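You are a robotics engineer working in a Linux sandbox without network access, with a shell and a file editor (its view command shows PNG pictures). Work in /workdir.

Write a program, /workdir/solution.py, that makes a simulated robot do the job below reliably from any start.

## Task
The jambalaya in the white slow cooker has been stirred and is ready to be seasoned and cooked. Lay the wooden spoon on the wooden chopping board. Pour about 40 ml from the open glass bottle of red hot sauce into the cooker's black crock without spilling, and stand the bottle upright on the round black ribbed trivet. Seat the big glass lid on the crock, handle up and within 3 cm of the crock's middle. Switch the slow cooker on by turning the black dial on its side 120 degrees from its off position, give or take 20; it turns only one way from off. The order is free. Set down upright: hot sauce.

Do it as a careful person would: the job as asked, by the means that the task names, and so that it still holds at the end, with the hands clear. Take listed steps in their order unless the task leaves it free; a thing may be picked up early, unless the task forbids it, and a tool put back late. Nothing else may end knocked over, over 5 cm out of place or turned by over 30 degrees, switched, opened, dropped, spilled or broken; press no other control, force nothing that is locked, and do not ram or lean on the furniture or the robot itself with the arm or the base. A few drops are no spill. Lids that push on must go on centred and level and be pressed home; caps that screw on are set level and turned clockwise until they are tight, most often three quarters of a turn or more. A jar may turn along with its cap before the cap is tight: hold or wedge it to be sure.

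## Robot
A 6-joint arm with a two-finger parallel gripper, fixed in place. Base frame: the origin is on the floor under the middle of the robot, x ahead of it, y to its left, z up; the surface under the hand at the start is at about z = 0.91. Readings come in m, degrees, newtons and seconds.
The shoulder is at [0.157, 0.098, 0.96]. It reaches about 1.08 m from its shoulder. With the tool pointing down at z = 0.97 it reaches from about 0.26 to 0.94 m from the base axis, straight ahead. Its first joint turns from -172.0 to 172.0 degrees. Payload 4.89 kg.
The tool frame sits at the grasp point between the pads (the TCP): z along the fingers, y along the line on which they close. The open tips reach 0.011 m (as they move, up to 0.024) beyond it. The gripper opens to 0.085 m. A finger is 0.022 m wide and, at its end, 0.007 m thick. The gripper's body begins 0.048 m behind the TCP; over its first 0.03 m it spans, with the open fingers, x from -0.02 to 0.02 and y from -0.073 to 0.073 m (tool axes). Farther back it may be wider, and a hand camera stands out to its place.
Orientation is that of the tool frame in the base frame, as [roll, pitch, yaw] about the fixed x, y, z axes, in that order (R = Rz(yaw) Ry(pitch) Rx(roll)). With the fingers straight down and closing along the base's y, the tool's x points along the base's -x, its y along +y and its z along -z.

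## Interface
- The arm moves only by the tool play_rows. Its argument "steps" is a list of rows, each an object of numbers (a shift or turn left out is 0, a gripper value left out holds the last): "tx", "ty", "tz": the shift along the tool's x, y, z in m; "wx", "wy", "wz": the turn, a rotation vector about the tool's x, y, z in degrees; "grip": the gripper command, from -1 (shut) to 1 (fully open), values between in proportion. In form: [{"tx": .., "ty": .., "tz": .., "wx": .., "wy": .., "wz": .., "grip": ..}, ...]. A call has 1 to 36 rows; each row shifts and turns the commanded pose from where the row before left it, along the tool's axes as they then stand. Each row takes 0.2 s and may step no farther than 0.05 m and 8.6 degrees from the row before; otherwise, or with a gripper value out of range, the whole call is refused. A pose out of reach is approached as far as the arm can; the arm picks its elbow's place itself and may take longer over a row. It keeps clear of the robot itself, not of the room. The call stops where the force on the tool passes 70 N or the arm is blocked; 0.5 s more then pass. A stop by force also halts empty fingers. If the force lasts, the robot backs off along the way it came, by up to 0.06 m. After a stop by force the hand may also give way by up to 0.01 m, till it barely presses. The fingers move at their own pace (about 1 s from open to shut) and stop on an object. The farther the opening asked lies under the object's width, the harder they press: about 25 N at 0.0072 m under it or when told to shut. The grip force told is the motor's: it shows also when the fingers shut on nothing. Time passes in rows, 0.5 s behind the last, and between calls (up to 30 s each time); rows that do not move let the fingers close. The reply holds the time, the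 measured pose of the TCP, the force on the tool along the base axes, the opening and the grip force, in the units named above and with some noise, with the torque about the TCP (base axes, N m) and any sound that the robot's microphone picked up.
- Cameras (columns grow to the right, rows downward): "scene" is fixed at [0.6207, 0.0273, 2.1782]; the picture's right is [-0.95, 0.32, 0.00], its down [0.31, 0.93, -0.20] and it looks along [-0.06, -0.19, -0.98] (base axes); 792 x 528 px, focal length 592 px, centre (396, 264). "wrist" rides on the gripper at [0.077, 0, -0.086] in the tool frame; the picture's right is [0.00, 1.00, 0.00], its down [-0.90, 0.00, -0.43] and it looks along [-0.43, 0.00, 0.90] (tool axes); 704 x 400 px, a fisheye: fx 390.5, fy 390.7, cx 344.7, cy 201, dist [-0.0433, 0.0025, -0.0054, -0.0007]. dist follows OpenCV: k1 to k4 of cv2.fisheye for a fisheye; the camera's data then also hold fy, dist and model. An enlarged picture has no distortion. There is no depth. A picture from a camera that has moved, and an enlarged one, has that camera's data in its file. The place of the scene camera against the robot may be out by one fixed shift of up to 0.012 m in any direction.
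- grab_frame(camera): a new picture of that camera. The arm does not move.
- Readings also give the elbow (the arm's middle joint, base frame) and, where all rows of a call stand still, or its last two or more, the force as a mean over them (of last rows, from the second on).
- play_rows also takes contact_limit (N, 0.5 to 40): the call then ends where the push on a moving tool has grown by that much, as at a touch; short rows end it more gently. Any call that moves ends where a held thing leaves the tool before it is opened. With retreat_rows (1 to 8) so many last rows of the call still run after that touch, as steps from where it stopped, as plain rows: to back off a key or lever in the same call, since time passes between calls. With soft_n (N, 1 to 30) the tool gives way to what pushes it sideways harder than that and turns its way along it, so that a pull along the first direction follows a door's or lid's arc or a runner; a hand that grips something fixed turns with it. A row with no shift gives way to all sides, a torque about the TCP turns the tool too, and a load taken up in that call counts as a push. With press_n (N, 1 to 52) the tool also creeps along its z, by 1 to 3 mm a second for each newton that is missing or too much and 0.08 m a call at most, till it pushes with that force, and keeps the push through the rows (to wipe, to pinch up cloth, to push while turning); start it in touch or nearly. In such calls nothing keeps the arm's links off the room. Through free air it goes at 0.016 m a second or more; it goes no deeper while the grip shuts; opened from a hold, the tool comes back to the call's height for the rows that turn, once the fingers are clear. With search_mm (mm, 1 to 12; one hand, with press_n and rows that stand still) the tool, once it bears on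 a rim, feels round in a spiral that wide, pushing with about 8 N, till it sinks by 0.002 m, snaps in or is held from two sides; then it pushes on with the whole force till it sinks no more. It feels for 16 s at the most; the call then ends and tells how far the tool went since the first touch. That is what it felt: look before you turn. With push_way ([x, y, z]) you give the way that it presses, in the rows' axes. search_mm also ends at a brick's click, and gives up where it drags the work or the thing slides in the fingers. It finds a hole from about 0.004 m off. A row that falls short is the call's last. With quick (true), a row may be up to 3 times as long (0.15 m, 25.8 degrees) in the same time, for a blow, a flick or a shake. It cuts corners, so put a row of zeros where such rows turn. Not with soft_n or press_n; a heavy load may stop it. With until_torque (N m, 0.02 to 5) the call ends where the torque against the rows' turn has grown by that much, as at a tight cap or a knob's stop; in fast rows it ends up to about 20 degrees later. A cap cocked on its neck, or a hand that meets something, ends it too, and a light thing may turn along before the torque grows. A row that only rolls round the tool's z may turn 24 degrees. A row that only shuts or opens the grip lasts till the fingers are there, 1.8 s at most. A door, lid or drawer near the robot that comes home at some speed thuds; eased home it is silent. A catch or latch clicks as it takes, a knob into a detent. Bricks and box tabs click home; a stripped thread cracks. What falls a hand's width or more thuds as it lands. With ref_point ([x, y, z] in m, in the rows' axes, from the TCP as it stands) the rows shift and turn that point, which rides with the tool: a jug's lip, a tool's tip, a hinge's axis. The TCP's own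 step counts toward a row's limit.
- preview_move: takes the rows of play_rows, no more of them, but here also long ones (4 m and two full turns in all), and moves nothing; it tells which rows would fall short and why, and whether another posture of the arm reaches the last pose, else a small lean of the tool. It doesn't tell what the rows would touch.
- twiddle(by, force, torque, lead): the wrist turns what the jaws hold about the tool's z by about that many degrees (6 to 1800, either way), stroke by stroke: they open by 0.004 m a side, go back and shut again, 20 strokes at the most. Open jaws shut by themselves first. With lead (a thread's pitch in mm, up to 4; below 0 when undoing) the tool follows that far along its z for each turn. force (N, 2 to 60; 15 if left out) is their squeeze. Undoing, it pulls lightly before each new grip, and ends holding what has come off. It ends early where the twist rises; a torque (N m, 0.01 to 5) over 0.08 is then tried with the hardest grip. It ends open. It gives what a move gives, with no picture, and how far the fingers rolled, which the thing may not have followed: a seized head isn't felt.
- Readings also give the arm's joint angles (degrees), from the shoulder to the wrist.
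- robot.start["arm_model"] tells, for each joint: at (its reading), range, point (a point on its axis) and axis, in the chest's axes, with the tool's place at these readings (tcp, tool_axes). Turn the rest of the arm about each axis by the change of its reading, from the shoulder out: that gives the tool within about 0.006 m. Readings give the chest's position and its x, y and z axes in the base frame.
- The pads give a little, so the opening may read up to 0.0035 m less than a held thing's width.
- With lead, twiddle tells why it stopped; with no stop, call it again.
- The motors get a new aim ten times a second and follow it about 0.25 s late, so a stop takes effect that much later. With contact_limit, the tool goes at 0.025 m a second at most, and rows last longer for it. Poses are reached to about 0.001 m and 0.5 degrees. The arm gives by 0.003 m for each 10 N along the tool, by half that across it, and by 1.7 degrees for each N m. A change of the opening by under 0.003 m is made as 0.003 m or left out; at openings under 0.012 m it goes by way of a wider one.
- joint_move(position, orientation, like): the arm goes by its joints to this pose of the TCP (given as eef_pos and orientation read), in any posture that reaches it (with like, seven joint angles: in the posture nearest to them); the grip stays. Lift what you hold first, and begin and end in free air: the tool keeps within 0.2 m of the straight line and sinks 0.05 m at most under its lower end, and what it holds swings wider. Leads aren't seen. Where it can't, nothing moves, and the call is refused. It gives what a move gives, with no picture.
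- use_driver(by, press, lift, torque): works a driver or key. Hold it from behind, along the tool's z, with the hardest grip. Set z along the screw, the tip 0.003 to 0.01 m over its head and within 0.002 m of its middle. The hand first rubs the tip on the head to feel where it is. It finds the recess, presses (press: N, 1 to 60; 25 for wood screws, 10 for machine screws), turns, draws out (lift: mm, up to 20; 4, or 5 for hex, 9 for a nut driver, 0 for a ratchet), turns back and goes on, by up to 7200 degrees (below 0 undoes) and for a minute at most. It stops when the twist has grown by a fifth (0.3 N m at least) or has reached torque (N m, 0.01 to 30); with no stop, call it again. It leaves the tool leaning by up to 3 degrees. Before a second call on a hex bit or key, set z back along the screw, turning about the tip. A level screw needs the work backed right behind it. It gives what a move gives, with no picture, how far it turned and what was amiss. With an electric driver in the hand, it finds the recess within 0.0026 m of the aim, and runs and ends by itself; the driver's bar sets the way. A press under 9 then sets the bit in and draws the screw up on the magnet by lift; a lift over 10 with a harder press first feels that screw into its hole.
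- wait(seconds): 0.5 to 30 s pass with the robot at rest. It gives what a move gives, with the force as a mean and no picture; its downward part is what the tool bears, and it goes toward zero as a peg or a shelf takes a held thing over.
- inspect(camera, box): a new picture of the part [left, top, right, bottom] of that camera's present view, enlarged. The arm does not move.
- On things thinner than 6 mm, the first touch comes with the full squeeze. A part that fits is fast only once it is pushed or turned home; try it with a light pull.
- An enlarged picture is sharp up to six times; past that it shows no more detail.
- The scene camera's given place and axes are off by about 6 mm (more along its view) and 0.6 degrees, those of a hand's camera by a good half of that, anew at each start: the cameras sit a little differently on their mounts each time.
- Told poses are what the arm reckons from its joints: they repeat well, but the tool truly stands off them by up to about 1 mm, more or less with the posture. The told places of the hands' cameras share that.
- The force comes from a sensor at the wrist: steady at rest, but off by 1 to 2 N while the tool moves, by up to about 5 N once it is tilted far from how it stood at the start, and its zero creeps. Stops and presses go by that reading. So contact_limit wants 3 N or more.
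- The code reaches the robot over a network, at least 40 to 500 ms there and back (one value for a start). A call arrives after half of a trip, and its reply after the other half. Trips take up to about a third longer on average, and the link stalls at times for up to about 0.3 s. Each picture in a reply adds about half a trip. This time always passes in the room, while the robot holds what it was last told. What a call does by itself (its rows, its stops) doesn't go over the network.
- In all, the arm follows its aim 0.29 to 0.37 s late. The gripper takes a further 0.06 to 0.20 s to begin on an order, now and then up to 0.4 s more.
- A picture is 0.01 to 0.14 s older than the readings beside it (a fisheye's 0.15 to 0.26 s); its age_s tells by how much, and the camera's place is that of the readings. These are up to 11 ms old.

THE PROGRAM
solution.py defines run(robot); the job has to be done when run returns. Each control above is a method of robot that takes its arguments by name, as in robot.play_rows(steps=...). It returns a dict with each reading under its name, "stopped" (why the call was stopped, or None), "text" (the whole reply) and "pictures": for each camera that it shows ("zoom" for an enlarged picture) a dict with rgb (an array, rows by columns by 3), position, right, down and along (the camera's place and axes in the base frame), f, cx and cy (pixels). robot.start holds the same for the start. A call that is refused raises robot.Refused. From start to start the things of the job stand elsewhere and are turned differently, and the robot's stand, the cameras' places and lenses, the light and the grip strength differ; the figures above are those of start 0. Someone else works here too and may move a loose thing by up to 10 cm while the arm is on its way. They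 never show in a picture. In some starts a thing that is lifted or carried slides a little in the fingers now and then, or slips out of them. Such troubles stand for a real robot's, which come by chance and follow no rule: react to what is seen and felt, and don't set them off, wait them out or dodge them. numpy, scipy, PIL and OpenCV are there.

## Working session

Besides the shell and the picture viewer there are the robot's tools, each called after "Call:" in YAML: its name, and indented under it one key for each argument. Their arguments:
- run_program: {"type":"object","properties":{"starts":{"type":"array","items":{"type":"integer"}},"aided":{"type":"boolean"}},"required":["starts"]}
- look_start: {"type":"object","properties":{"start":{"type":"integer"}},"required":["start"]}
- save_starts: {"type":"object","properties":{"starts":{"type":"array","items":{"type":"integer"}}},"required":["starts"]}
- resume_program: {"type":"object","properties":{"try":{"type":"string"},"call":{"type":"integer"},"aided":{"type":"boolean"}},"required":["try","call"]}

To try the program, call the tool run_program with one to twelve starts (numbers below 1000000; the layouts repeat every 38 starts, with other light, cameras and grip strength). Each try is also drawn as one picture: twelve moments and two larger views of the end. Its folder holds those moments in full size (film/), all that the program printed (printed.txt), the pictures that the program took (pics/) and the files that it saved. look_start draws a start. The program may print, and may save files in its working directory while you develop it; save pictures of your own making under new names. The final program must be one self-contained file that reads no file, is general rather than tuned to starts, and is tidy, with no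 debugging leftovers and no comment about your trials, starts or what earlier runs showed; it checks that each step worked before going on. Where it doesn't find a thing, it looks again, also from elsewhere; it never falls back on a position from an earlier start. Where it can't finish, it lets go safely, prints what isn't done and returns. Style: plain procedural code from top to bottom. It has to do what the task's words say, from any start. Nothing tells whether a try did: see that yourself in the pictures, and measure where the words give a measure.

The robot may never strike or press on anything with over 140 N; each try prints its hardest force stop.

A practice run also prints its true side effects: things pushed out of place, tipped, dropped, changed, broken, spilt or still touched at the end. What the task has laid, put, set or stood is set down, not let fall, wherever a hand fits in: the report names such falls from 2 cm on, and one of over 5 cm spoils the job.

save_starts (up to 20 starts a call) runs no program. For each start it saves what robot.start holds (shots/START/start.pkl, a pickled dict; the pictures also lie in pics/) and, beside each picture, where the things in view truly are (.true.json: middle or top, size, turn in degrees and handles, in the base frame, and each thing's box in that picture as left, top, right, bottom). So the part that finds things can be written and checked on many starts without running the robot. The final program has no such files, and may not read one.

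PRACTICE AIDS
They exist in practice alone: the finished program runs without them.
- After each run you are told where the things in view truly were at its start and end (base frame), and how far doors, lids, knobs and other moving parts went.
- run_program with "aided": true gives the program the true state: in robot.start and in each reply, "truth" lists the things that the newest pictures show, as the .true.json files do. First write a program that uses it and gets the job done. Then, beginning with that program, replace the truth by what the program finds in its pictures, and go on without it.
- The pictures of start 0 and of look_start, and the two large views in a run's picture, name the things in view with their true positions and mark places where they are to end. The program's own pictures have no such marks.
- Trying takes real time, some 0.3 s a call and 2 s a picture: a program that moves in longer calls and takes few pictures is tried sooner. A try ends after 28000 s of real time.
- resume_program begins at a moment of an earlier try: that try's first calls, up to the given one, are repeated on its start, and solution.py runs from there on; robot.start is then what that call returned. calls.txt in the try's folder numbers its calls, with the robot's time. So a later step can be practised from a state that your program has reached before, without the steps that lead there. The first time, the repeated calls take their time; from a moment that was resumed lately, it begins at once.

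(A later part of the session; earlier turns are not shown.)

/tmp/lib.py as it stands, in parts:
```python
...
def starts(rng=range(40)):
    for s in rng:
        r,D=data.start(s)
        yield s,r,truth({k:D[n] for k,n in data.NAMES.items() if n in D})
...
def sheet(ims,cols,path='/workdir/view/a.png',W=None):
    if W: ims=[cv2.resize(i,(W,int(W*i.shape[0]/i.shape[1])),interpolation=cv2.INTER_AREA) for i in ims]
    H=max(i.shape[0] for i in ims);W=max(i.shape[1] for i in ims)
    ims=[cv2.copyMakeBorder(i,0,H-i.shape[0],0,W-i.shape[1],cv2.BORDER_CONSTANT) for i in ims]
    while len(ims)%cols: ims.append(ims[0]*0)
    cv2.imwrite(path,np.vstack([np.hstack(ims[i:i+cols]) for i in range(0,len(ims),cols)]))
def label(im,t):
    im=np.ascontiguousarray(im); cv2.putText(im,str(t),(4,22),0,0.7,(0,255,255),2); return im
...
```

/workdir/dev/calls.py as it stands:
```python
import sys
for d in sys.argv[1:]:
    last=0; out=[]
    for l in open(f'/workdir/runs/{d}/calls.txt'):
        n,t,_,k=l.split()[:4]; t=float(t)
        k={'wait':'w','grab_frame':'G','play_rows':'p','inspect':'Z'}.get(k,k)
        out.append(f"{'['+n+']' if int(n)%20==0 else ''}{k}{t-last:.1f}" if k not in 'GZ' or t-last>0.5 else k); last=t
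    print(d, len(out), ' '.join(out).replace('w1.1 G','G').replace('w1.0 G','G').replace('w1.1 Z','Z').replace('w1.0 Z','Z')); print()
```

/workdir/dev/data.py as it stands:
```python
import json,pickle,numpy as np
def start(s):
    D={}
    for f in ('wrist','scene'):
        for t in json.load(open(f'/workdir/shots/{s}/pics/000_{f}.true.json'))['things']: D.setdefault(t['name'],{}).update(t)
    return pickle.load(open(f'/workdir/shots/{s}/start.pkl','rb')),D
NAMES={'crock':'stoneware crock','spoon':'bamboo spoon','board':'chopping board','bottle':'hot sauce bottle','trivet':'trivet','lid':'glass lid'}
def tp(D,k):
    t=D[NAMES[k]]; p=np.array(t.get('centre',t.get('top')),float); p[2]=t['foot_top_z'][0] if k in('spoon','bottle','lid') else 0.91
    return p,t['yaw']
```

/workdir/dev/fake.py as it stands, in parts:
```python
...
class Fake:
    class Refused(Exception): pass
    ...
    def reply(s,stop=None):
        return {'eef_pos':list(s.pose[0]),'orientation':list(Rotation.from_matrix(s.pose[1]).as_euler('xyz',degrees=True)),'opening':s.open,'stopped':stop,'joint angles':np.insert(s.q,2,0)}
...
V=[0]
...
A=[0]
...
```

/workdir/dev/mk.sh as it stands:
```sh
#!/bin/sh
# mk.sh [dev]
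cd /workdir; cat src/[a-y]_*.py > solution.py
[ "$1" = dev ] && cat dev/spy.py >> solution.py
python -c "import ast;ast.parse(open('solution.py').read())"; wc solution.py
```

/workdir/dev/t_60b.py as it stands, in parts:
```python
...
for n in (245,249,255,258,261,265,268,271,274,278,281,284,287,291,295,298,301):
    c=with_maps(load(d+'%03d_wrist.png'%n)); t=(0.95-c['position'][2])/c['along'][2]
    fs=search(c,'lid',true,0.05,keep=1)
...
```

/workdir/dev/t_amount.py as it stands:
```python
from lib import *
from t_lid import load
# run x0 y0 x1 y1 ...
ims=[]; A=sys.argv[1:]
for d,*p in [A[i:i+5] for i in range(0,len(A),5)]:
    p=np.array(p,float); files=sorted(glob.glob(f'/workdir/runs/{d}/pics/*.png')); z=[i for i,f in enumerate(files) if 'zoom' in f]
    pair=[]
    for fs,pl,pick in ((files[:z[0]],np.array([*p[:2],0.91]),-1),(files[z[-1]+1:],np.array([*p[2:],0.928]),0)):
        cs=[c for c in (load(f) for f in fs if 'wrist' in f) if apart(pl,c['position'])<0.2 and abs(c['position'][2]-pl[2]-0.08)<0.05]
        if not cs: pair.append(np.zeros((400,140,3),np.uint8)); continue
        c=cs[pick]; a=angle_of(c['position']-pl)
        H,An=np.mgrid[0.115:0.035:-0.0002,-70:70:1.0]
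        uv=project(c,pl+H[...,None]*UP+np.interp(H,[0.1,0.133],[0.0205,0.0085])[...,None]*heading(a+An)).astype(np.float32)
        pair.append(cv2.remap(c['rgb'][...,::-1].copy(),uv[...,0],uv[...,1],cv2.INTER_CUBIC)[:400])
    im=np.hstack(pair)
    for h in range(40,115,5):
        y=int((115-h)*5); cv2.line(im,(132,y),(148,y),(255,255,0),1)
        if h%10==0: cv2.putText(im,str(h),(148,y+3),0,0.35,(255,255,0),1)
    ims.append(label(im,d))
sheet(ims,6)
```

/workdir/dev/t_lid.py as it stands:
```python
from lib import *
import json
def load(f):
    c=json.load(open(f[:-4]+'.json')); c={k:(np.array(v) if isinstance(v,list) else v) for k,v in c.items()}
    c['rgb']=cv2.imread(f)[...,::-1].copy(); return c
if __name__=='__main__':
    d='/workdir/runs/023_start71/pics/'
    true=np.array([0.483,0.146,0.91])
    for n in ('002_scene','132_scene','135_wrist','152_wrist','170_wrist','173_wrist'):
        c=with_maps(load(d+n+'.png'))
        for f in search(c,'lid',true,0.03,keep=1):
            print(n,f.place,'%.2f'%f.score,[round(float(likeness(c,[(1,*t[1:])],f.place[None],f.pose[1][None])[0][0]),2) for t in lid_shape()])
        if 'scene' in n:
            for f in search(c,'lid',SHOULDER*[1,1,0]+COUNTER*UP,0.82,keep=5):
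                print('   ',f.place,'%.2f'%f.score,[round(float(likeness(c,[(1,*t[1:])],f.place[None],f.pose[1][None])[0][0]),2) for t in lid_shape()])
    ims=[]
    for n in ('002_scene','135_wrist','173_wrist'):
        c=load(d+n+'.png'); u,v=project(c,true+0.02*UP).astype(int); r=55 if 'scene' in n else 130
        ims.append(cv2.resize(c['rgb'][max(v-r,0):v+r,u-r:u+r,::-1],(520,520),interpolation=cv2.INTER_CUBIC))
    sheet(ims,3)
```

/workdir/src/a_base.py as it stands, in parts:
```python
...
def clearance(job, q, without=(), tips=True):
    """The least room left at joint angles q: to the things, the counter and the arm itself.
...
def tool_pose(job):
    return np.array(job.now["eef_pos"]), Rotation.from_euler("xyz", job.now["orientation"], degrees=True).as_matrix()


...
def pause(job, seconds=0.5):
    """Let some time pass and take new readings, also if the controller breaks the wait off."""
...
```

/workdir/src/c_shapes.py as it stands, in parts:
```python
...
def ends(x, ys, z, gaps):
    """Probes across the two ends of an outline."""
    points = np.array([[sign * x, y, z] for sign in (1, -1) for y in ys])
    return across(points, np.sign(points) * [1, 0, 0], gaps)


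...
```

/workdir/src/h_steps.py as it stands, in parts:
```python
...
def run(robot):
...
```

```bash
cd /workdir/dev && cat > fake_break.py <<'E'
"""Dry run with calls that are broken off at random."""
import fake,io,contextlib,collections
from fake import *
rng=np.random.default_rng(3)
class Flaky(Fake):
    def wait(s,seconds):
        if rng.random()<0.1: raise s.Refused('wait broken off')
        return s.reply()
    def play_rows(s,steps,contact_limit=None):
        if rng.random()<0.015:
            Fake.play_rows(s,steps[:len(steps)//2],contact_limit); raise s.Refused('move broken off')
        return Fake.play_rows(s,steps,contact_limit)
lib.look=lambda job,*a,**k:pause(job) or {}
C=collections.Counter()
for s,r,T in starts(range(38)):
    if 'board' not in T: T['board']=(T['crock'][0]+[-0.3,-0.39,0],-93)
    fake.CUR=T; V[0]=rng.uniform(80,140); A[0]=0; R=Flaky(r,T); b=io.StringIO(); v=V[0]
    try:
        with contextlib.redirect_stdout(b): run(R)
    except Exception as e: print(s,'CRASH',repr(e))
    L=b.getvalue().splitlines(); C.update(L[:-1])
    if not L[-1].startswith('Done') or R.minroom[0]<0.005 or abs(v-V[0]-40)>5: print(s,[l for l in L if 'wait' not in l][-4:],'%.3f'%R.minroom[0],R.minroom[1],round(v-V[0]))
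print(C.most_common(8))
E
python fake_break.py 2>&1 | cut -c1-400 | tail -15; cd ..; dev/mk.sh
```

```text
35 ['move broken off', 'move broken off', 'move broken off', 'Done. 40 ml were poured.'] -0.014 play<follow<move<let_go 40
[('wait broken off', 201), ('move broken off', 74), ('the robot gives no readings', 3)]
 1189  7324 55991 solution.py
```

```bash
cd /workdir/dev && cat > /tmp/p.py <<'E'
s=open('fake_break.py').read()
s=s.replace("C=collections.Counter()","""C=collections.Counter()
_lg=lib.let_go
def lg(job):
    p=tool_pose(job); f=sys._getframe(1).f_code.co_name; _lg(job); q=job.robot.q
    if clearance(job,q,tips=False)<0.003: print(f,p[0],p[1][:,2],q.round(),'%.3f'%clearance(job,q,tips=False),{k:round(clearance(job,q,tips=False,without=[k]),3) for k in job.things},file=sys.stderr)
lib.let_go=lg""")
exec(s)
E
cp /tmp/p.py ./p_tmp.py; python p_tmp.py 2>&1 | cut -c1-400 | tail -5; rm p_tmp.py
```

```text
put_back [ 0.801 -0.156  0.984] [-0.364 -0.833 -0.416] [ -1.  70.   8.  38. 147. 124.] -0.014 {'crock': np.float64(-0.014), 'board': np.float64(-0.014), 'trivet': np.float64(-0.014), 'bottle': np.float64(-0.014), 'lid': np.float64(-0.014), 'spoon': np.float64(-0.014)}
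35 ['move broken off', 'move broken off', 'move broken off', 'Done. 40 ml were poured.'] -0.014 play<follow<move<let_go 40
[('wait broken off', 201), ('move broken off', 74), ('the robot gives no readings', 3)]
```

Call:
run_program:
  starts: [98,95,86,91,66,68]

```text
start 98: the program ran to its end; ended at 326 s after 162 calls; force stops 0; side effects: none; picture: runs/035_start98/film.png
truly, at the start (base frame, m): bamboo spoon middle [0.657, 0.375, 1.113], turned -150.0 degrees; chopping board top [0.735, -0.099, 0.92], turned -48.0 degrees; hot sauce bottle middle [0.547, 0.067, 1.001], turned -175.0 degrees; stoneware crock middle [0.672, 0.389, 1.043], turned -154.0 degrees; trivet top [0.321, 0.24, 0.928], turned 78.0 degrees; glass lid middle [0.112, 0.474, 0.949], turned -179.0 degrees; crock rim top [0.672, 0.389, 1.097], turned -45.0 degrees; heat dial middle [0.613, 0.509, 0.978], turned to 0.0 degrees (shut 0.0, open 180.0); trivet middle [0.321, 0.24, 0.919], turned 78.0 degrees
truly, at the end (base frame, m): bamboo spoon middle [0.73, -0.087, 0.925], turned 135.0 degrees; chopping board top [0.735, -0.099, 0.92], turned -48.0 degrees; hot sauce bottle middle [0.317, 0.249, 1.019], turned -150.0 degrees; stoneware crock middle [0.672, 0.389, 1.043], turned -154.0 degrees; trivet top [0.321, 0.24, 0.928], turned 78.0 degrees; glass lid middle [0.673, 0.392, 1.136], turned -148.0 degrees; crock rim top [0.672, 0.389, 1.097], turned -45.0 degrees; heat dial middle [0.613, 0.509, 0.978], turned to 120.1 degrees (shut 0.0, open 180.0); slow cooker middle [0.672, 0.389, 0.998], turned -154.0 degrees
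truly, parts that move: heat dial turns from 0 (shut) to 180 (open) degrees: 0 at the start, 0 to 120.1 on the way, 120.1 at the end; kitchen timer's dial turns from 0 (shut) to 355 (open) degrees: 0 at the start, 0 to 0 on the way, 0 at the end; top island drawer unit drawer slides from 0 (shut) to 475 (open) mm: 0 at the start, 0 to 0 on the way, 0 at the end; second island drawer unit drawer slides from 0 (shut) to 475 (open) mm: 0 at the start, 0 to 0 on the way, 0 at the end
Done. 37 ml were poured.

start 95: the program ran to its end; ended at 330 s after 151 calls; force stops 0; side effects: none; picture: runs/035_start95/film.png
truly, at the start (base frame, m): bamboo spoon middle [0.73, -0.15, 1.113], turned 165.0 degrees; chopping board top [0.45, -0.54, 0.92], turned -93.0 degrees; hot sauce bottle middle [0.49, -0.293, 1.001], turned -20.0 degrees; stoneware crock middle [0.75, -0.15, 1.043], turned 161.0 degrees; trivet top [0.393, -0.117, 0.928], turned -44.0 degrees; glass lid middle [0.412, 0.321, 0.949], turned 149.0 degrees; crock rim top [0.75, -0.15, 1.097], turned -90.0 degrees; heat dial middle [0.794, -0.024, 0.978], turned to 0.0 degrees (shut 0.0, open 180.0); trivet middle [0.393, -0.117, 0.919], turned -44.0 degrees
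truly, at the end (base frame, m): bamboo spoon middle [0.455, -0.54, 0.925], turned 90.0 degrees; chopping board top [0.45, -0.54, 0.92], turned -93.0 degrees; hot sauce bottle middle [0.395, -0.115, 1.019], turned -4.0 degrees; stoneware crock middle [0.749, -0.15, 1.043], turned 162.0 degrees; trivet top [0.393, -0.117, 0.928], turned -44.0 degrees; glass lid middle [0.749, -0.149, 1.136], turned 169.0 degrees; crock rim top [0.749, -0.15, 1.097], turned -89.0 degrees; heat dial middle [0.791, -0.023, 0.978], turned to 119.9 degrees (shut 0.0, open 180.0); slow cooker middle [0.749, -0.15, 0.998], turned 162.0 degrees
truly, parts that move: heat dial turns from 0 (shut) to 180 (open) degrees: 0 at the start, 0 to 123.7 on the way, 119.9 at the end; kitchen timer's dial turns from 0 (shut) to 355 (open) degrees: 0 at the start, 0 to 0 on the way, 0 at the end; top island drawer unit drawer slides from 0 (shut) to 475 (open) mm: 0 at the start, 0 to 0 on the way, 0 at the end; second island drawer unit drawer slides from 0 (shut) to 475 (open) mm: 0 at the start, 0 to 0 on the way, 0 at the end
Done. 38 ml were poured.

start 86: the program ran to its end; ended at 390 s after 188 calls; force stops 0; side effects: none; picture: runs/035_start86/film.png
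truly, at the start (base frame, m): bamboo spoon middle [0.73, -0.3, 1.113], turned 165.0 degrees; chopping board top [0.45, -0.69, 0.92], turned -93.0 degrees; hot sauce bottle middle [0.342, -0.439, 1.001], turned -128.0 degrees; stoneware crock middle [0.75, -0.3, 1.043], turned 161.0 degrees; trivet top [0.45, -0.26, 0.928], turned -90.0 degrees; glass lid middle [0.433, 0.195, 0.949], turned 163.0 degrees; crock rim top [0.75, -0.3, 1.097], turned -90.0 degrees; heat dial middle [0.793, -0.174, 0.978], turned to 0.0 degrees (shut 0.0, open 180.0); trivet middle [0.45, -0.26, 0.919], turned -90.0 degrees
truly, at the end (base frame, m): bamboo spoon middle [0.442, -0.675, 0.925], turned 90.0 degrees; chopping board top [0.45, -0.69, 0.92], turned -93.0 degrees; hot sauce bottle middle [0.452, -0.258, 1.019], turned -115.0 degrees; stoneware crock middle [0.75, -0.3, 1.043], turned 161.0 degrees; trivet top [0.45, -0.26, 0.928], turned -90.0 degrees; glass lid middle [0.75, -0.3, 1.136], turned 157.0 degrees; crock rim top [0.75, -0.3, 1.097], turned -90.0 degrees; heat dial middle [0.794, -0.174, 0.978], turned to 121.0 degrees (shut 0.0, open 180.0); slow cooker middle [0.75, -0.3, 0.998], turned 161.0 degrees; trivet middle [0.45, -0.26, 0.919], turned -90.0 degrees
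truly, parts that move: heat dial turns from 0 (shut) to 180 (open) degrees: 0 at the start, 0 to 121.2 on the way, 121 at the end; kitchen timer's dial turns from 0 (shut) to 355 (open) degrees: 0 at the start, 0 to 0 on the way, 0 at the end; top island drawer unit drawer slides from 0 (shut) to 475 (open) mm: 0 at the start, 0 to 0 on the way, 0 at the end; second island drawer unit drawer slides from 0 (shut) to 475 (open) mm: 0 at the start, 0 to 0 on the way, 0 at the end
the bottle slipped
Done. 39 ml were poured.

start 91: the program ran to its end; ended at 335 s after 165 calls; force stops 0; side effects: none; picture: runs/035_start91/film.png
truly, at the start (base frame, m): bamboo spoon middle [0.78, -0.2, 1.113], turned 165.0 degrees; chopping board top [0.5, -0.59, 0.92], turned -93.0 degrees; hot sauce bottle middle [0.485, -0.354, 1.001], turned -106.0 degrees; stoneware crock middle [0.8, -0.2, 1.043], turned 161.0 degrees; trivet top [0.479, -0.121, 0.928], turned -92.0 degrees; glass lid middle [0.455, 0.218, 0.949], turned -9.0 degrees; crock rim top [0.8, -0.2, 1.097], turned -90.0 degrees; heat dial middle [0.843, -0.074, 0.978], turned to 0.0 degrees (shut 0.0, open 180.0); trivet middle [0.479, -0.121, 0.919], turned -92.0 degrees
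truly, at the end (base frame, m): bamboo spoon middle [0.502, -0.594, 0.925], turned 89.0 degrees; chopping board top [0.5, -0.59, 0.92], turned -93.0 degrees; hot sauce bottle middle [0.489, -0.112, 1.019], turned -81.0 degrees; stoneware crock middle [0.8, -0.2, 1.043], turned 161.0 degrees; trivet top [0.479, -0.121, 0.928], turned -92.0 degrees; glass lid middle [0.8, -0.201, 1.136], turned -16.0 degrees; crock rim top [0.8, -0.2, 1.097], turned -90.0 degrees; heat dial middle [0.844, -0.074, 0.978], turned to 119.6 degrees (shut 0.0, open 180.0); slow cooker middle [0.8, -0.2, 0.998], turned 161.0 degrees
truly, parts that move: heat dial turns from 0 (shut) to 180 (open) degrees: 0 at the start, 0 to 119.6 on the way, 119.6 at the end; top island drawer unit drawer slides from 0 (shut) to 475 (open) mm: 0 at the start, 0 to 0 on the way, 0 at the end; kitchen timer's dial turns from 0 (shut) to 355 (open) degrees: 0 at the start, 0 to 0 on the way, 0 at the end; second island drawer unit drawer slides from 0 (shut) to 475 (open) mm: 0 at the start, 0 to 0 on the way, 0 at the end
Done. 38 ml were poured.

start 66: the program ran to its end; ended at 297 s after 153 calls; force stops 0; side effects: none; picture: runs/035_start66/film.png
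truly, at the start (base frame, m): bamboo spoon middle [0.73, -0.25, 1.113], turned 165.0 degrees; chopping board top [0.45, -0.64, 0.92], turned -93.0 degrees; hot sauce bottle middle [0.343, -0.409, 1.001], turned -84.0 degrees; stoneware crock middle [0.75, -0.25, 1.043], turned 161.0 degrees; trivet top [0.387, -0.22, 0.928], turned 70.0 degrees; glass lid middle [0.47, 0.057, 0.949], turned 0.0 degrees; crock rim top [0.75, -0.25, 1.097], turned -90.0 degrees; heat dial middle [0.794, -0.124, 0.978], turned to 0.0 degrees (shut 0.0, open 180.0); trivet middle [0.387, -0.22, 0.919], turned 70.0 degrees
truly, at the end (base frame, m): bamboo spoon middle [0.444, -0.64, 0.925], turned 90.0 degrees; chopping board top [0.45, -0.64, 0.92], turned -93.0 degrees; hot sauce bottle middle [0.391, -0.216, 1.019], turned -76.0 degrees; stoneware crock middle [0.75, -0.25, 1.043], turned 161.0 degrees; trivet top [0.387, -0.22, 0.928], turned 70.0 degrees; glass lid middle [0.75, -0.249, 1.136], turned -20.0 degrees; crock rim top [0.75, -0.25, 1.097], turned -90.0 degrees; slow cooker middle [0.75, -0.25, 0.998], turned 161.0 degrees
truly, parts that move: heat dial turns from 0 (shut) to 180 (open) degrees: 0 at the start, 0 to 121.4 on the way, 120.9 at the end; top island drawer unit drawer slides from 0 (shut) to 475 (open) mm: 0 at the start, 0 to 0 on the way, 0 at the end; kitchen timer's dial turns from 0 (shut) to 355 (open) degrees: 0 at the start, 0 to 0 on the way, 0 at the end; second island drawer unit drawer slides from 0 (shut) to 475 (open) mm: 0 at the start, 0 to 0 on the way, 0 at the end
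Done. 41 ml were poured.

start 68: the program ran to its end; ended at 335 s after 173 calls; force stops 0; side effects: none; picture: runs/035_start68/film.png
truly, at the start (base frame, m): bamboo spoon middle [0.73, -0.3, 1.113], turned 165.0 degrees; chopping board top [0.45, -0.69, 0.92], turned -93.0 degrees; hot sauce bottle middle [0.363, -0.445, 1.001], turned -27.0 degrees; stoneware crock middle [0.75, -0.3, 1.043], turned 161.0 degrees; trivet top [0.45, -0.26, 0.928], turned -90.0 degrees; glass lid middle [0.39, -0.022, 0.949], turned -1.0 degrees; crock rim top [0.75, -0.3, 1.097], turned -90.0 degrees; heat dial middle [0.794, -0.174, 0.978], turned to 0.0 degrees (shut 0.0, open 180.0)
truly, at the end (base frame, m): bamboo spoon middle [0.454, -0.692, 0.925], turned 90.0 degrees; chopping board top [0.45, -0.69, 0.92], turned -93.0 degrees; hot sauce bottle middle [0.452, -0.259, 1.019], turned -19.0 degrees; stoneware crock middle [0.75, -0.3, 1.043], turned 161.0 degrees; glass lid middle [0.751, -0.3, 1.136], turned -24.0 degrees; crock rim top [0.75, -0.3, 1.097], turned -90.0 degrees; heat dial middle [0.795, -0.174, 0.978], turned to 120.8 degrees (shut 0.0, open 180.0); slow cooker middle [0.75, -0.3, 0.998], turned 161.0 degrees; trivet middle [0.45, -0.26, 0.919], turned -90.0 degrees
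truly, parts that move: heat dial turns from 0 (shut) to 180 (open) degrees: 0 at the start, 0 to 121.5 on the way, 120.8 at the end; kitchen timer's dial turns from 0 (shut) to 355 (open) degrees: 0 at the start, 0 to 0 on the way, 0 at the end; top island drawer unit drawer slides from 0 (shut) to 475 (open) mm: 0 at the start, 0 to 0 on the way, 0 at the end; second island drawer unit drawer slides from 0 (shut) to 475 (open) mm: 0 at the start, 0 to 0 on the way, 0 at the end
the lid slipped
Done. 37 ml were poured.
```

```bash
cd /workdir && python dev/calls.py 035_start86 | cut -c1-900; ls runs/035_start86/pics | grep png | tr '\n' ' ' | sed 's/_wrist.png//g'
```

```text
035_start86 188 w1.2 G p6.2 w1.2 G p4.3 w1.2 G p4.2 w1.2 G p2.9 w1.2 G p2.8 p1.7 w1.3 G p3.1 [20]w1.2 G p3.1 p2.9 p2.1 p3.7 p8.0 p4.0 p1.7 p2.5 p1.9 p1.9 w1.3 G p5.4 w1.2 G p2.4 w1.2 G [40]p1.4 p1.5 w1.2 G p1.8 w1.2 G p1.5 p3.0 p2.1 p3.2 p1.2 p3.0 p2.5 p1.3 p2.4 w1.2 G p2.4 w1.2 G p1.3 p1.6 w1.2 G p1.7 w1.3 G p1.6 p2.9 p2.1 p3.7 p8.2 p1.9 w1.2 G p5.2 p5.4 w2.2 w1.3 Z p1.6 w2.2 w1.3 Z p2.6 w6.7 p2.0 w2.2 w1.2 Z p2.3 w6.8 p1.7 w2.3 w1.2 Z p2.0 w6.8 p1.7 [100]w2.3 w1.2 Z p1.9 w6.8 p1.9 w2.2 w1.3 Z p6.4 p7.8 w1.2 G w1.5 G p6.6 p4.4 w1.2 G p2.1 [120]p2.5 p1.3 p2.4 w1.2 G p4.4 w1.2 G p5.2 w1.3 G p5.5 w1.2 G p1.4 p1.5 w1.3 G p1.9 w1.2 G p2.0 p3.1 p2.3 p3.8 p8.2 p3.7 p3.8 w1.2 G p2.2 p2.5 p1.9 p1.7 w1.3 G p1.9 w1.3 G p3.9 [160]w1.2 G p2.9 w1.2 G p1.9 p2.2 p1.9 p1.9 p2.9 p1.7 p1.9 p2.0 p2.9 p2.1 p1.9 p1.8 p2.9 p1.7 p1.9 [180]p1.9 p2.9 p1.8 p1.5 p1.7 p2.1 w1.3 G p6.0

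000_scene.png 000 002_scene.png 006 010 014 018 023 026 043 047 051 055 059 073 077 081 085 095 102_zoom.png 106_zoom.png 113_zoom.png 120_zoom.png 127_zoom.png 134_zoom.png 139 141 146 153 156 160 163 167 171 181 188 191 194 197 223 
```

Call:
run_program:
  starts: [73,107,108,109,110,112,113]

```text
start 73: the program ran to its end; ended at 317 s after 170 calls; force stops 0; side effects: none; picture: runs/036_start73/film.png
truly, at the start (base frame, m): bamboo spoon middle [0.73, -0.3, 1.113], turned 165.0 degrees; chopping board top [0.45, -0.69, 0.92], turned -93.0 degrees; hot sauce bottle middle [0.447, -0.39, 1.001], turned -3.0 degrees; stoneware crock middle [0.75, -0.3, 1.043], turned 161.0 degrees; trivet top [0.368, -0.251, 0.928], turned 178.0 degrees; glass lid middle [0.436, 0.037, 0.949], turned -9.0 degrees; crock rim top [0.75, -0.3, 1.097], turned -90.0 degrees; heat dial middle [0.793, -0.174, 0.978], turned to 0.0 degrees (shut 0.0, open 180.0); trivet middle [0.368, -0.251, 0.919], turned 178.0 degrees
truly, at the end (base frame, m): bamboo spoon middle [0.456, -0.68, 0.925], turned 89.0 degrees; chopping board top [0.45, -0.69, 0.92], turned -93.0 degrees; hot sauce bottle middle [0.372, -0.25, 1.019], turned 14.0 degrees; stoneware crock middle [0.749, -0.3, 1.043], turned 161.0 degrees; trivet top [0.368, -0.251, 0.928], turned 178.0 degrees; glass lid middle [0.751, -0.301, 1.136], turned -23.0 degrees; crock rim top [0.749, -0.3, 1.097], turned -90.0 degrees; slow cooker middle [0.749, -0.3, 0.998], turned 161.0 degrees
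truly, parts that move: heat dial turns from 0 (shut) to 180 (open) degrees: 0 at the start, 0 to 119.1 on the way, 119.1 at the end; kitchen timer's dial turns from 0 (shut) to 355 (open) degrees: 0 at the start, 0 to 0 on the way, 0 at the end; top island drawer unit drawer slides from 0 (shut) to 475 (open) mm: 0 at the start, 0 to 0 on the way, 0 at the end; second island drawer unit drawer slides from 0 (shut) to 475 (open) mm: 0 at the start, 0 to 0 on the way, 0 at the end
Done. 39 ml were poured.

start 107: the program ran to its end; ended at 350 s after 154 calls; force stops 0; side effects: none; picture: runs/036_start107/film.png
truly, at the start (base frame, m): bamboo spoon middle [0.78, -0.3, 1.113], turned 165.0 degrees; chopping board top [0.5, -0.69, 0.92], turned -93.0 degrees; hot sauce bottle middle [0.533, -0.447, 1.001], turned 165.0 degrees; stoneware crock middle [0.8, -0.3, 1.043], turned 161.0 degrees; trivet top [0.457, -0.236, 0.928], turned 169.0 degrees; glass lid middle [0.492, 0.081, 0.949], turned 82.0 degrees; crock rim top [0.8, -0.3, 1.097], turned -90.0 degrees; heat dial middle [0.843, -0.174, 0.978], turned to 0.0 degrees (shut 0.0, open 180.0); trivet middle [0.457, -0.236, 0.919], turned 169.0 degrees
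truly, at the end (base frame, m): bamboo spoon middle [0.502, -0.694, 0.925], turned 90.0 degrees; chopping board top [0.5, -0.69, 0.92], turned -93.0 degrees; hot sauce bottle middle [0.458, -0.237, 1.019], turned 178.0 degrees; stoneware crock middle [0.8, -0.3, 1.043], turned 161.0 degrees; glass lid middle [0.799, -0.3, 1.136], turned -22.0 degrees; crock rim top [0.8, -0.3, 1.097], turned -90.0 degrees; heat dial middle [0.844, -0.174, 0.978], turned to 120.0 degrees (shut 0.0, open 180.0); slow cooker middle [0.8, -0.3, 0.998], turned 161.0 degrees
truly, parts that move: heat dial turns from 0 (shut) to 180 (open) degrees: 0 at the start, 0 to 123.2 on the way, 120 at the end; kitchen timer's dial turns from 0 (shut) to 355 (open) degrees: 0 at the start, 0 to 0 on the way, 0 at the end; top island drawer unit drawer slides from 0 (shut) to 475 (open) mm: 0 at the start, 0 to 0 on the way, 0 at the end; second island drawer unit drawer slides from 0 (shut) to 475 (open) mm: 0 at the start, 0 to 0 on the way, 0 at the end
Done. 40 ml were poured.

start 108: the program ran to its end; ended at 286 s after 154 calls; force stops 0; side effects: none; picture: runs/036_start108/film.png
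truly, at the start (base frame, m): bamboo spoon middle [0.78, -0.3, 1.113], turned 165.0 degrees; chopping board top [0.5, -0.69, 0.92], turned -93.0 degrees; hot sauce bottle middle [0.441, -0.393, 1.001], turned -160.0 degrees; stoneware crock middle [0.8, -0.3, 1.043], turned 161.0 degrees; trivet top [0.5, -0.26, 0.928], turned -90.0 degrees; glass lid middle [0.484, 0.02, 0.949], turned -88.0 degrees; crock rim top [0.8, -0.3, 1.097], turned -90.0 degrees; heat dial middle [0.843, -0.174, 0.978], turned to 0.0 degrees (shut 0.0, open 180.0)
truly, at the end (base frame, m): bamboo spoon middle [0.497, -0.68, 0.925], turned 89.0 degrees; chopping board top [0.5, -0.69, 0.92], turned -93.0 degrees; hot sauce bottle middle [0.504, -0.255, 1.019], turned -135.0 degrees; stoneware crock middle [0.8, -0.3, 1.043], turned 161.0 degrees; trivet top [0.5, -0.26, 0.928], turned -90.0 degrees; glass lid middle [0.8, -0.298, 1.136], turned 158.0 degrees; crock rim top [0.8, -0.3, 1.097], turned -90.0 degrees; heat dial middle [0.844, -0.174, 0.978], turned to 120.7 degrees (shut 0.0, open 180.0); slow cooker middle [0.8, -0.3, 0.998], turned 161.0 degrees; trivet middle [0.5, -0.26, 0.919], turned -90.0 degrees
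truly, parts that move: heat dial turns from 0 (shut) to 180 (open) degrees: 0 at the start, 0 to 121.7 on the way, 120.7 at the end; kitchen timer's dial turns from 0 (shut) to 355 (open) degrees: 0 at the start, 0 to 0 on the way, 0 at the end; top island drawer unit drawer slides from 0 (shut) to 475 (open) mm: 0 at the start, 0 to 0 on the way, 0 at the end; second island drawer unit drawer slides from 0 (shut) to 475 (open) mm: 0 at the start, 0 to 0 on the way, 0 at the end
Done. 37 ml were poured.

start 109: the program ran to its end; ended at 387 s after 186 calls; force stops 0; side effects: none; picture: runs/036_start109/film.png
truly, at the start (base frame, m): bamboo spoon middle [0.78, -0.3, 1.113], turned 165.0 degrees; chopping board top [0.5, -0.69, 0.92], turned -93.0 degrees; hot sauce bottle middle [0.397, -0.429, 1.001], turned -126.0 degrees; stoneware crock middle [0.8, -0.3, 1.043], turned 161.0 degrees; trivet top [0.462, -0.243, 0.928], turned 114.0 degrees; glass lid middle [0.483, 0.146, 0.949], turned -163.0 degrees; crock rim top [0.8, -0.3, 1.097], turned -90.0 degrees; heat dial middle [0.843, -0.174, 0.978], turned to 0.0 degrees (shut 0.0, open 180.0); trivet middle [0.462, -0.243, 0.919], turned 114.0 degrees
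truly, at the end (base frame, m): bamboo spoon middle [0.504, -0.696, 0.925], turned 89.0 degrees; chopping board top [0.5, -0.69, 0.92], turned -93.0 degrees; hot sauce bottle middle [0.467, -0.241, 1.019], turned -114.0 degrees; stoneware crock middle [0.8, -0.3, 1.043], turned 161.0 degrees; trivet top [0.462, -0.243, 0.928], turned 114.0 degrees; glass lid middle [0.797, -0.301, 1.136], turned 158.0 degrees; crock rim top [0.8, -0.3, 1.097], turned -90.0 degrees; heat dial middle [0.843, -0.174, 0.978], turned to 120.2 degrees (shut 0.0, open 180.0); slow cooker middle [0.8, -0.3, 0.998], turned 161.0 degrees
truly, parts that move: heat dial turns from 0 (shut) to 180 (open) degrees: 0 at the start, 0 to 126.6 on the way, 120.2 at the end; top island drawer unit drawer slides from 0 (shut) to 475 (open) mm: 0 at the start, 0 to 0 on the way, 0 at the end; kitchen timer's dial turns from 0 (shut) to 355 (open) degrees: 0 at the start, 0 to 0 on the way, 0 at the end; second island drawer unit drawer slides from 0 (shut) to 475 (open) mm: 0 at the start, 0 to 0 on the way, 0 at the end
the lid is no longer where it was
Done. 42 ml were poured.

start 110: the program ran to its end; ended at 321 s after 162 calls; force stops 0; side effects: none; picture: runs/036_start110/film.png
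truly, at the start (base frame, m): bamboo spoon middle [0.73, -0.25, 1.113], turned 165.0 degrees; chopping board top [0.45, -0.64, 0.92], turned -93.0 degrees; hot sauce bottle middle [0.472, -0.361, 1.001], turned -126.0 degrees; stoneware crock middle [0.75, -0.25, 1.043], turned 161.0 degrees; trivet top [0.395, -0.211, 0.928], turned -4.0 degrees; glass lid middle [0.42, 0.203, 0.949], turned -149.0 degrees; crock rim top [0.75, -0.25, 1.097], turned -90.0 degrees; heat dial middle [0.793, -0.124, 0.978], turned to 0.0 degrees (shut 0.0, open 180.0)
truly, at the end (base frame, m): bamboo spoon middle [0.448, -0.64, 0.925], turned 90.0 degrees; chopping board top [0.45, -0.64, 0.92], turned -93.0 degrees; hot sauce bottle middle [0.4, -0.207, 1.019], turned -107.0 degrees; stoneware crock middle [0.75, -0.25, 1.043], turned 161.0 degrees; trivet top [0.395, -0.211, 0.928], turned -4.0 degrees; glass lid middle [0.751, -0.25, 1.136], turned 160.0 degrees; crock rim top [0.75, -0.25, 1.097], turned -90.0 degrees; heat dial middle [0.794, -0.124, 0.978], turned to 119.7 degrees (shut 0.0, open 180.0); slow cooker middle [0.75, -0.25, 0.998], turned 161.0 degrees
truly, parts that move: heat dial turns from 0 (shut) to 180 (open) degrees: 0 at the start, 0 to 119.7 on the way, 119.7 at the end; top island drawer unit drawer slides from 0 (shut) to 475 (open) mm: 0 at the start, 0 to 0 on the way, 0 at the end; kitchen timer's dial turns from 0 (shut) to 355 (open) degrees: 0 at the start, 0 to 0 on the way, 0 at the end; second island drawer unit drawer slides from 0 (shut) to 475 (open) mm: 0 at the start, 0 to 0 on the way, 0 at the end
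Done. 37 ml were poured.

start 112: the program ran to its end; ended at 307 s after 154 calls; force stops 0; side effects: none; picture: runs/036_start112/film.png
truly, at the start (base frame, m): bamboo spoon middle [0.78, -0.2, 1.113], turned 165.0 degrees; chopping board top [0.5, -0.59, 0.92], turned -93.0 degrees; hot sauce bottle middle [0.388, -0.321, 1.001], turned 97.0 degrees; stoneware crock middle [0.8, -0.2, 1.043], turned 161.0 degrees; trivet top [0.5, -0.16, 0.928], turned -90.0 degrees; glass lid middle [0.475, 0.131, 0.949], turned 86.0 degrees; crock rim top [0.8, -0.2, 1.097], turned -90.0 degrees; heat dial middle [0.843, -0.074, 0.978], turned to 0.0 degrees (shut 0.0, open 180.0)
truly, at the end (base frame, m): bamboo spoon middle [0.504, -0.591, 0.925], turned 89.0 degrees; chopping board top [0.5, -0.59, 0.92], turned -93.0 degrees; hot sauce bottle middle [0.503, -0.155, 1.019], turned 115.0 degrees; stoneware crock middle [0.8, -0.2, 1.043], turned 161.0 degrees; glass lid middle [0.8, -0.199, 1.136], turned -15.0 degrees; crock rim top [0.8, -0.2, 1.097], turned -90.0 degrees; heat dial middle [0.843, -0.074, 0.978], turned to 120.2 degrees (shut 0.0, open 180.0); slow cooker middle [0.8, -0.2, 0.998], turned 161.0 degrees; trivet middle [0.5, -0.16, 0.919], turned -90.0 degrees
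truly, parts that move: heat dial turns from 0 (shut) to 180 (open) degrees: 0 at the start, 0 to 120.2 on the way, 120.2 at the end; kitchen timer's dial turns from 0 (shut) to 355 (open) degrees: 0 at the start, 0 to 0 on the way, 0 at the end; top island drawer unit drawer slides from 0 (shut) to 475 (open) mm: 0 at the start, 0 to 0 on the way, 0 at the end; second island drawer unit drawer slides from 0 (shut) to 475 (open) mm: 0 at the start, 0 to 0 on the way, 0 at the end
Done. 38 ml were poured.

start 113: the program ran to its end; ended at 352 s after 172 calls; force stops 0; side effects: none; picture: runs/036_start113/film.png
truly, at the start (base frame, m): bamboo spoon middle [0.73, -0.2, 1.113], turned 165.0 degrees; chopping board top [0.45, -0.59, 0.92], turned -93.0 degrees; hot sauce bottle middle [0.404, -0.34, 1.001], turned 58.0 degrees; stoneware crock middle [0.75, -0.2, 1.043], turned 161.0 degrees; trivet top [0.384, -0.112, 0.928], turned -6.0 degrees; glass lid middle [0.425, 0.166, 0.949], turned 80.0 degrees; crock rim top [0.75, -0.2, 1.097], turned -90.0 degrees; heat dial middle [0.794, -0.074, 0.978], turned to 0.0 degrees (shut 0.0, open 180.0)
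truly, at the end (base frame, m): bamboo spoon middle [0.455, -0.591, 0.925], turned 89.0 degrees; chopping board top [0.45, -0.59, 0.92], turned -93.0 degrees; hot sauce bottle middle [0.391, -0.103, 1.019], turned 75.0 degrees; stoneware crock middle [0.75, -0.2, 1.043], turned 161.0 degrees; trivet top [0.384, -0.112, 0.928], turned -6.0 degrees; glass lid middle [0.751, -0.2, 1.136], turned -16.0 degrees; crock rim top [0.75, -0.2, 1.097], turned -90.0 degrees; heat dial middle [0.794, -0.074, 0.978], turned to 120.6 degrees (shut 0.0, open 180.0); slow cooker middle [0.75, -0.2, 0.998], turned 161.0 degrees
truly, parts that move: heat dial turns from 0 (shut) to 180 (open) degrees: 0 at the start, 0 to 120.6 on the way, 120.6 at the end; kitchen timer's dial turns from 0 (shut) to 355 (open) degrees: 0 at the start, 0 to 0 on the way, 0 at the end; top island drawer unit drawer slides from 0 (shut) to 475 (open) mm: 0 at the start, 0 to 0 on the way, 0 at the end; second island drawer unit drawer slides from 0 (shut) to 475 (open) mm: 0 at the start, 0 to 0 on the way, 0 at the end
the lid is no longer where it was
Done. 37 ml were poured.
```

```bash
cd /workdir/dev && python - <<'E'
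from lib import *
ims=[]
for d in sorted(glob.glob('/workdir/runs/03[56]_*')):
    f=sorted(glob.glob(d+'/film/*.png'))[-1]; ims.append(label(cv2.resize(cv2.imread(f),(420,280),interpolation=cv2.INTER_AREA),d.split('_')[-1]))
sheet(ims,4,'/workdir/view/ends.png')
E
python t_amount.py 035_start98 0.547 0.067 0.317 0.249 036_start107 0.533 -0.447 0.458 -0.237 036_start108 0.441 -0.393 0.504 -0.255 036_start112 0.388 -0.321 0.503 -0.155 036_start113 0.404 -0.34 0.391 -0.103 036_start73 0.447 -0.39 0.372 -0.25
```

```text
(no output)
```

View /workdir/view/ends.png

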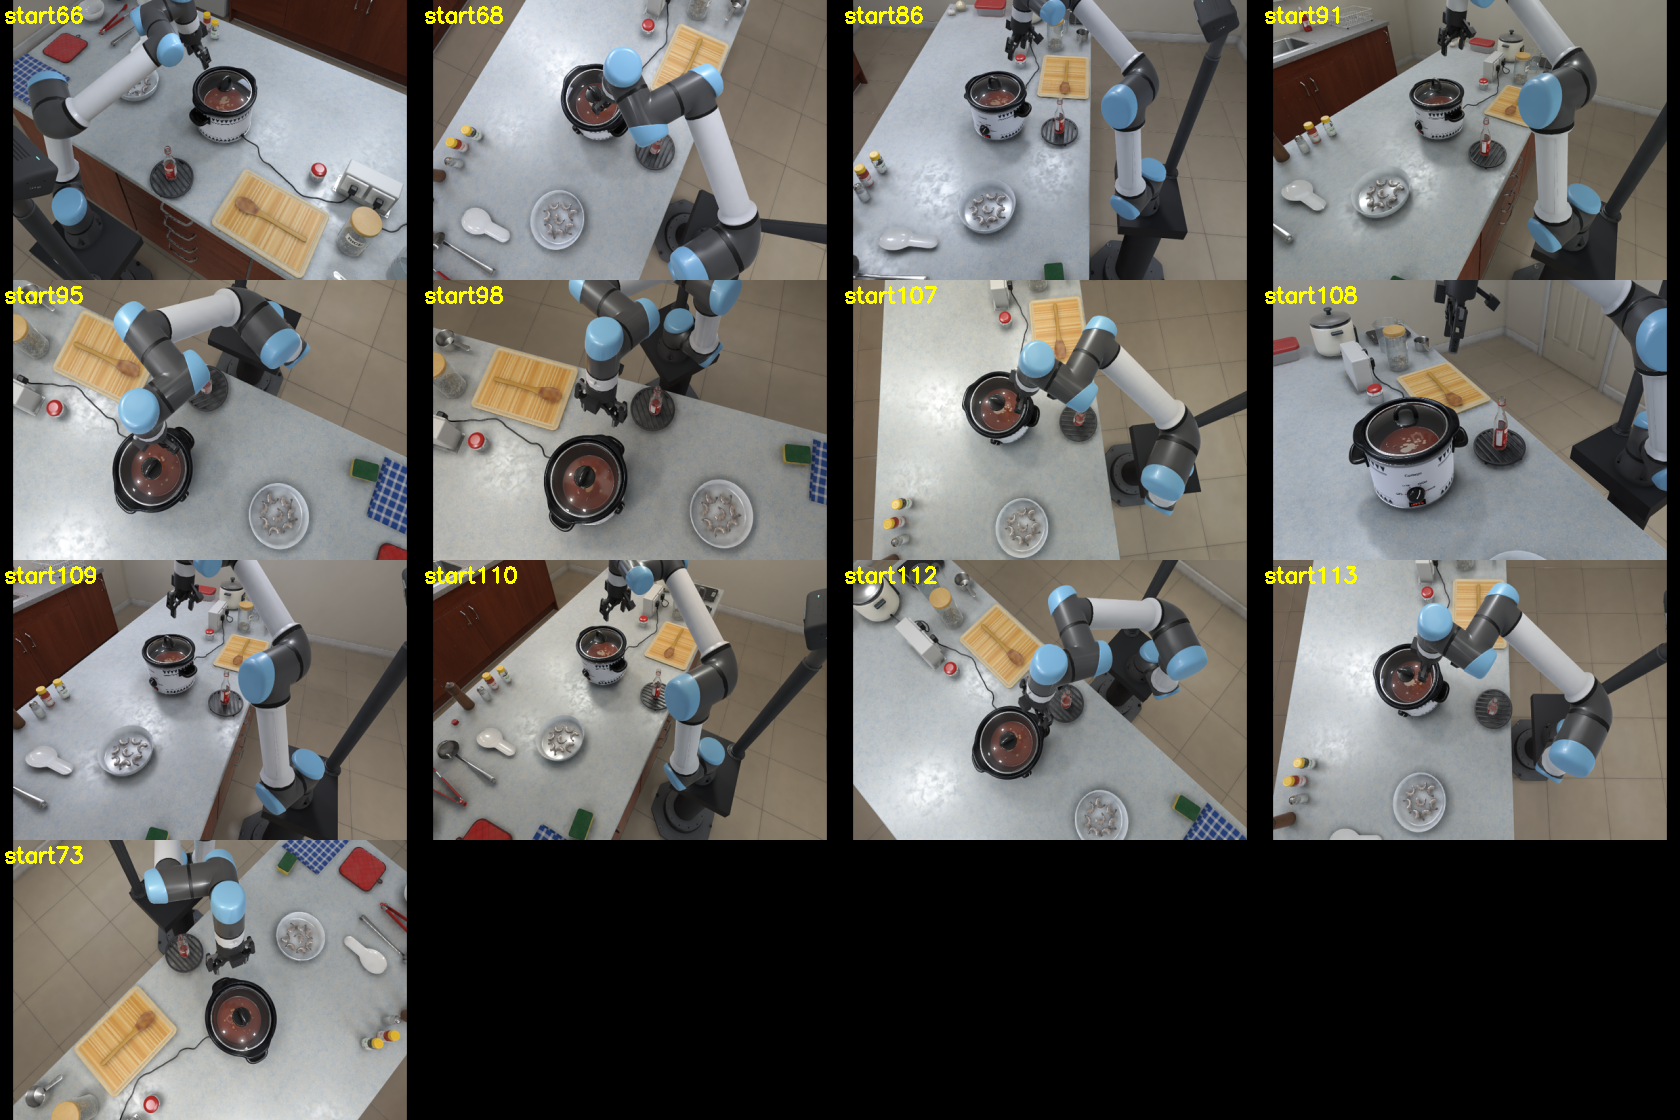

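View /workdir/view/a.png

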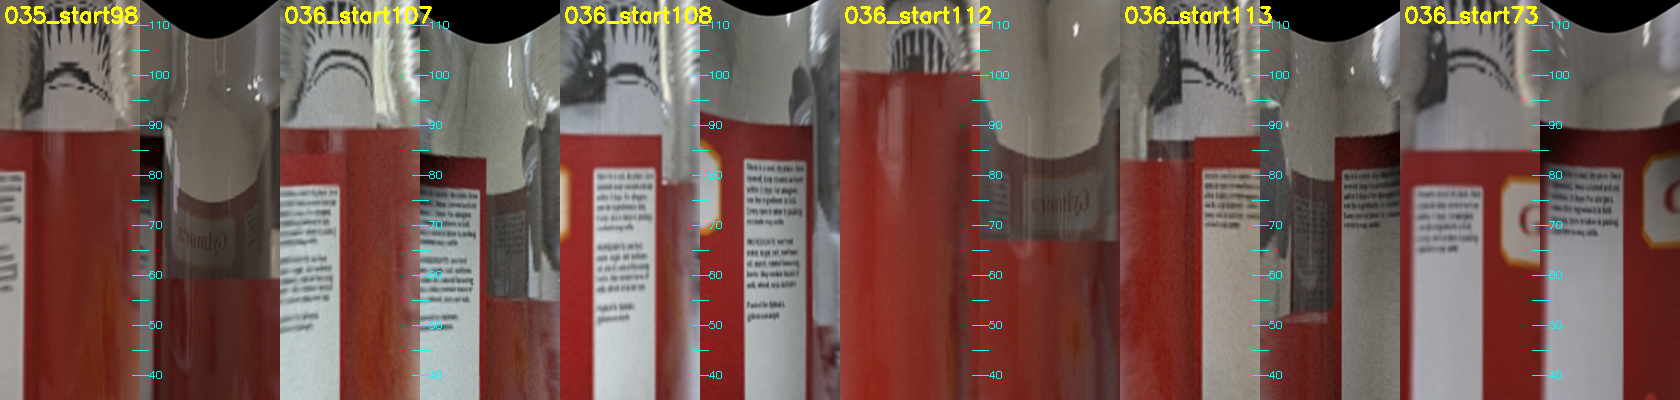

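```bash
cd /workdir && cmp solution.py runs/036_start113/solution.py && cmp solution.py runs/035_start98/solution.py && echo "identical to the tested file"; grep -n -i -E "truth|pickle|open\(|imwrite|np\.load|spy" solution.py; awk 'length>120' solution.py | wc -l; python dev/calls.py 035_start68 | grep -o "\[120\].*\[160\]" | cut -c1-420
```

```text
identical to the tested file
0
[120]p1.3 G p1.6 G p1.8 p2.9 p1.9 p3.5 p8.0 p0.9 p4.5 G p1.9 p2.3 p1.5 p1.8 G p1.7 G p3.5 G p2.7 G p1.8 p2.0 p1.8 p2.1 p2.7 p2.4 p1.7 p2.1 p2.8 p2.3 [160]
```

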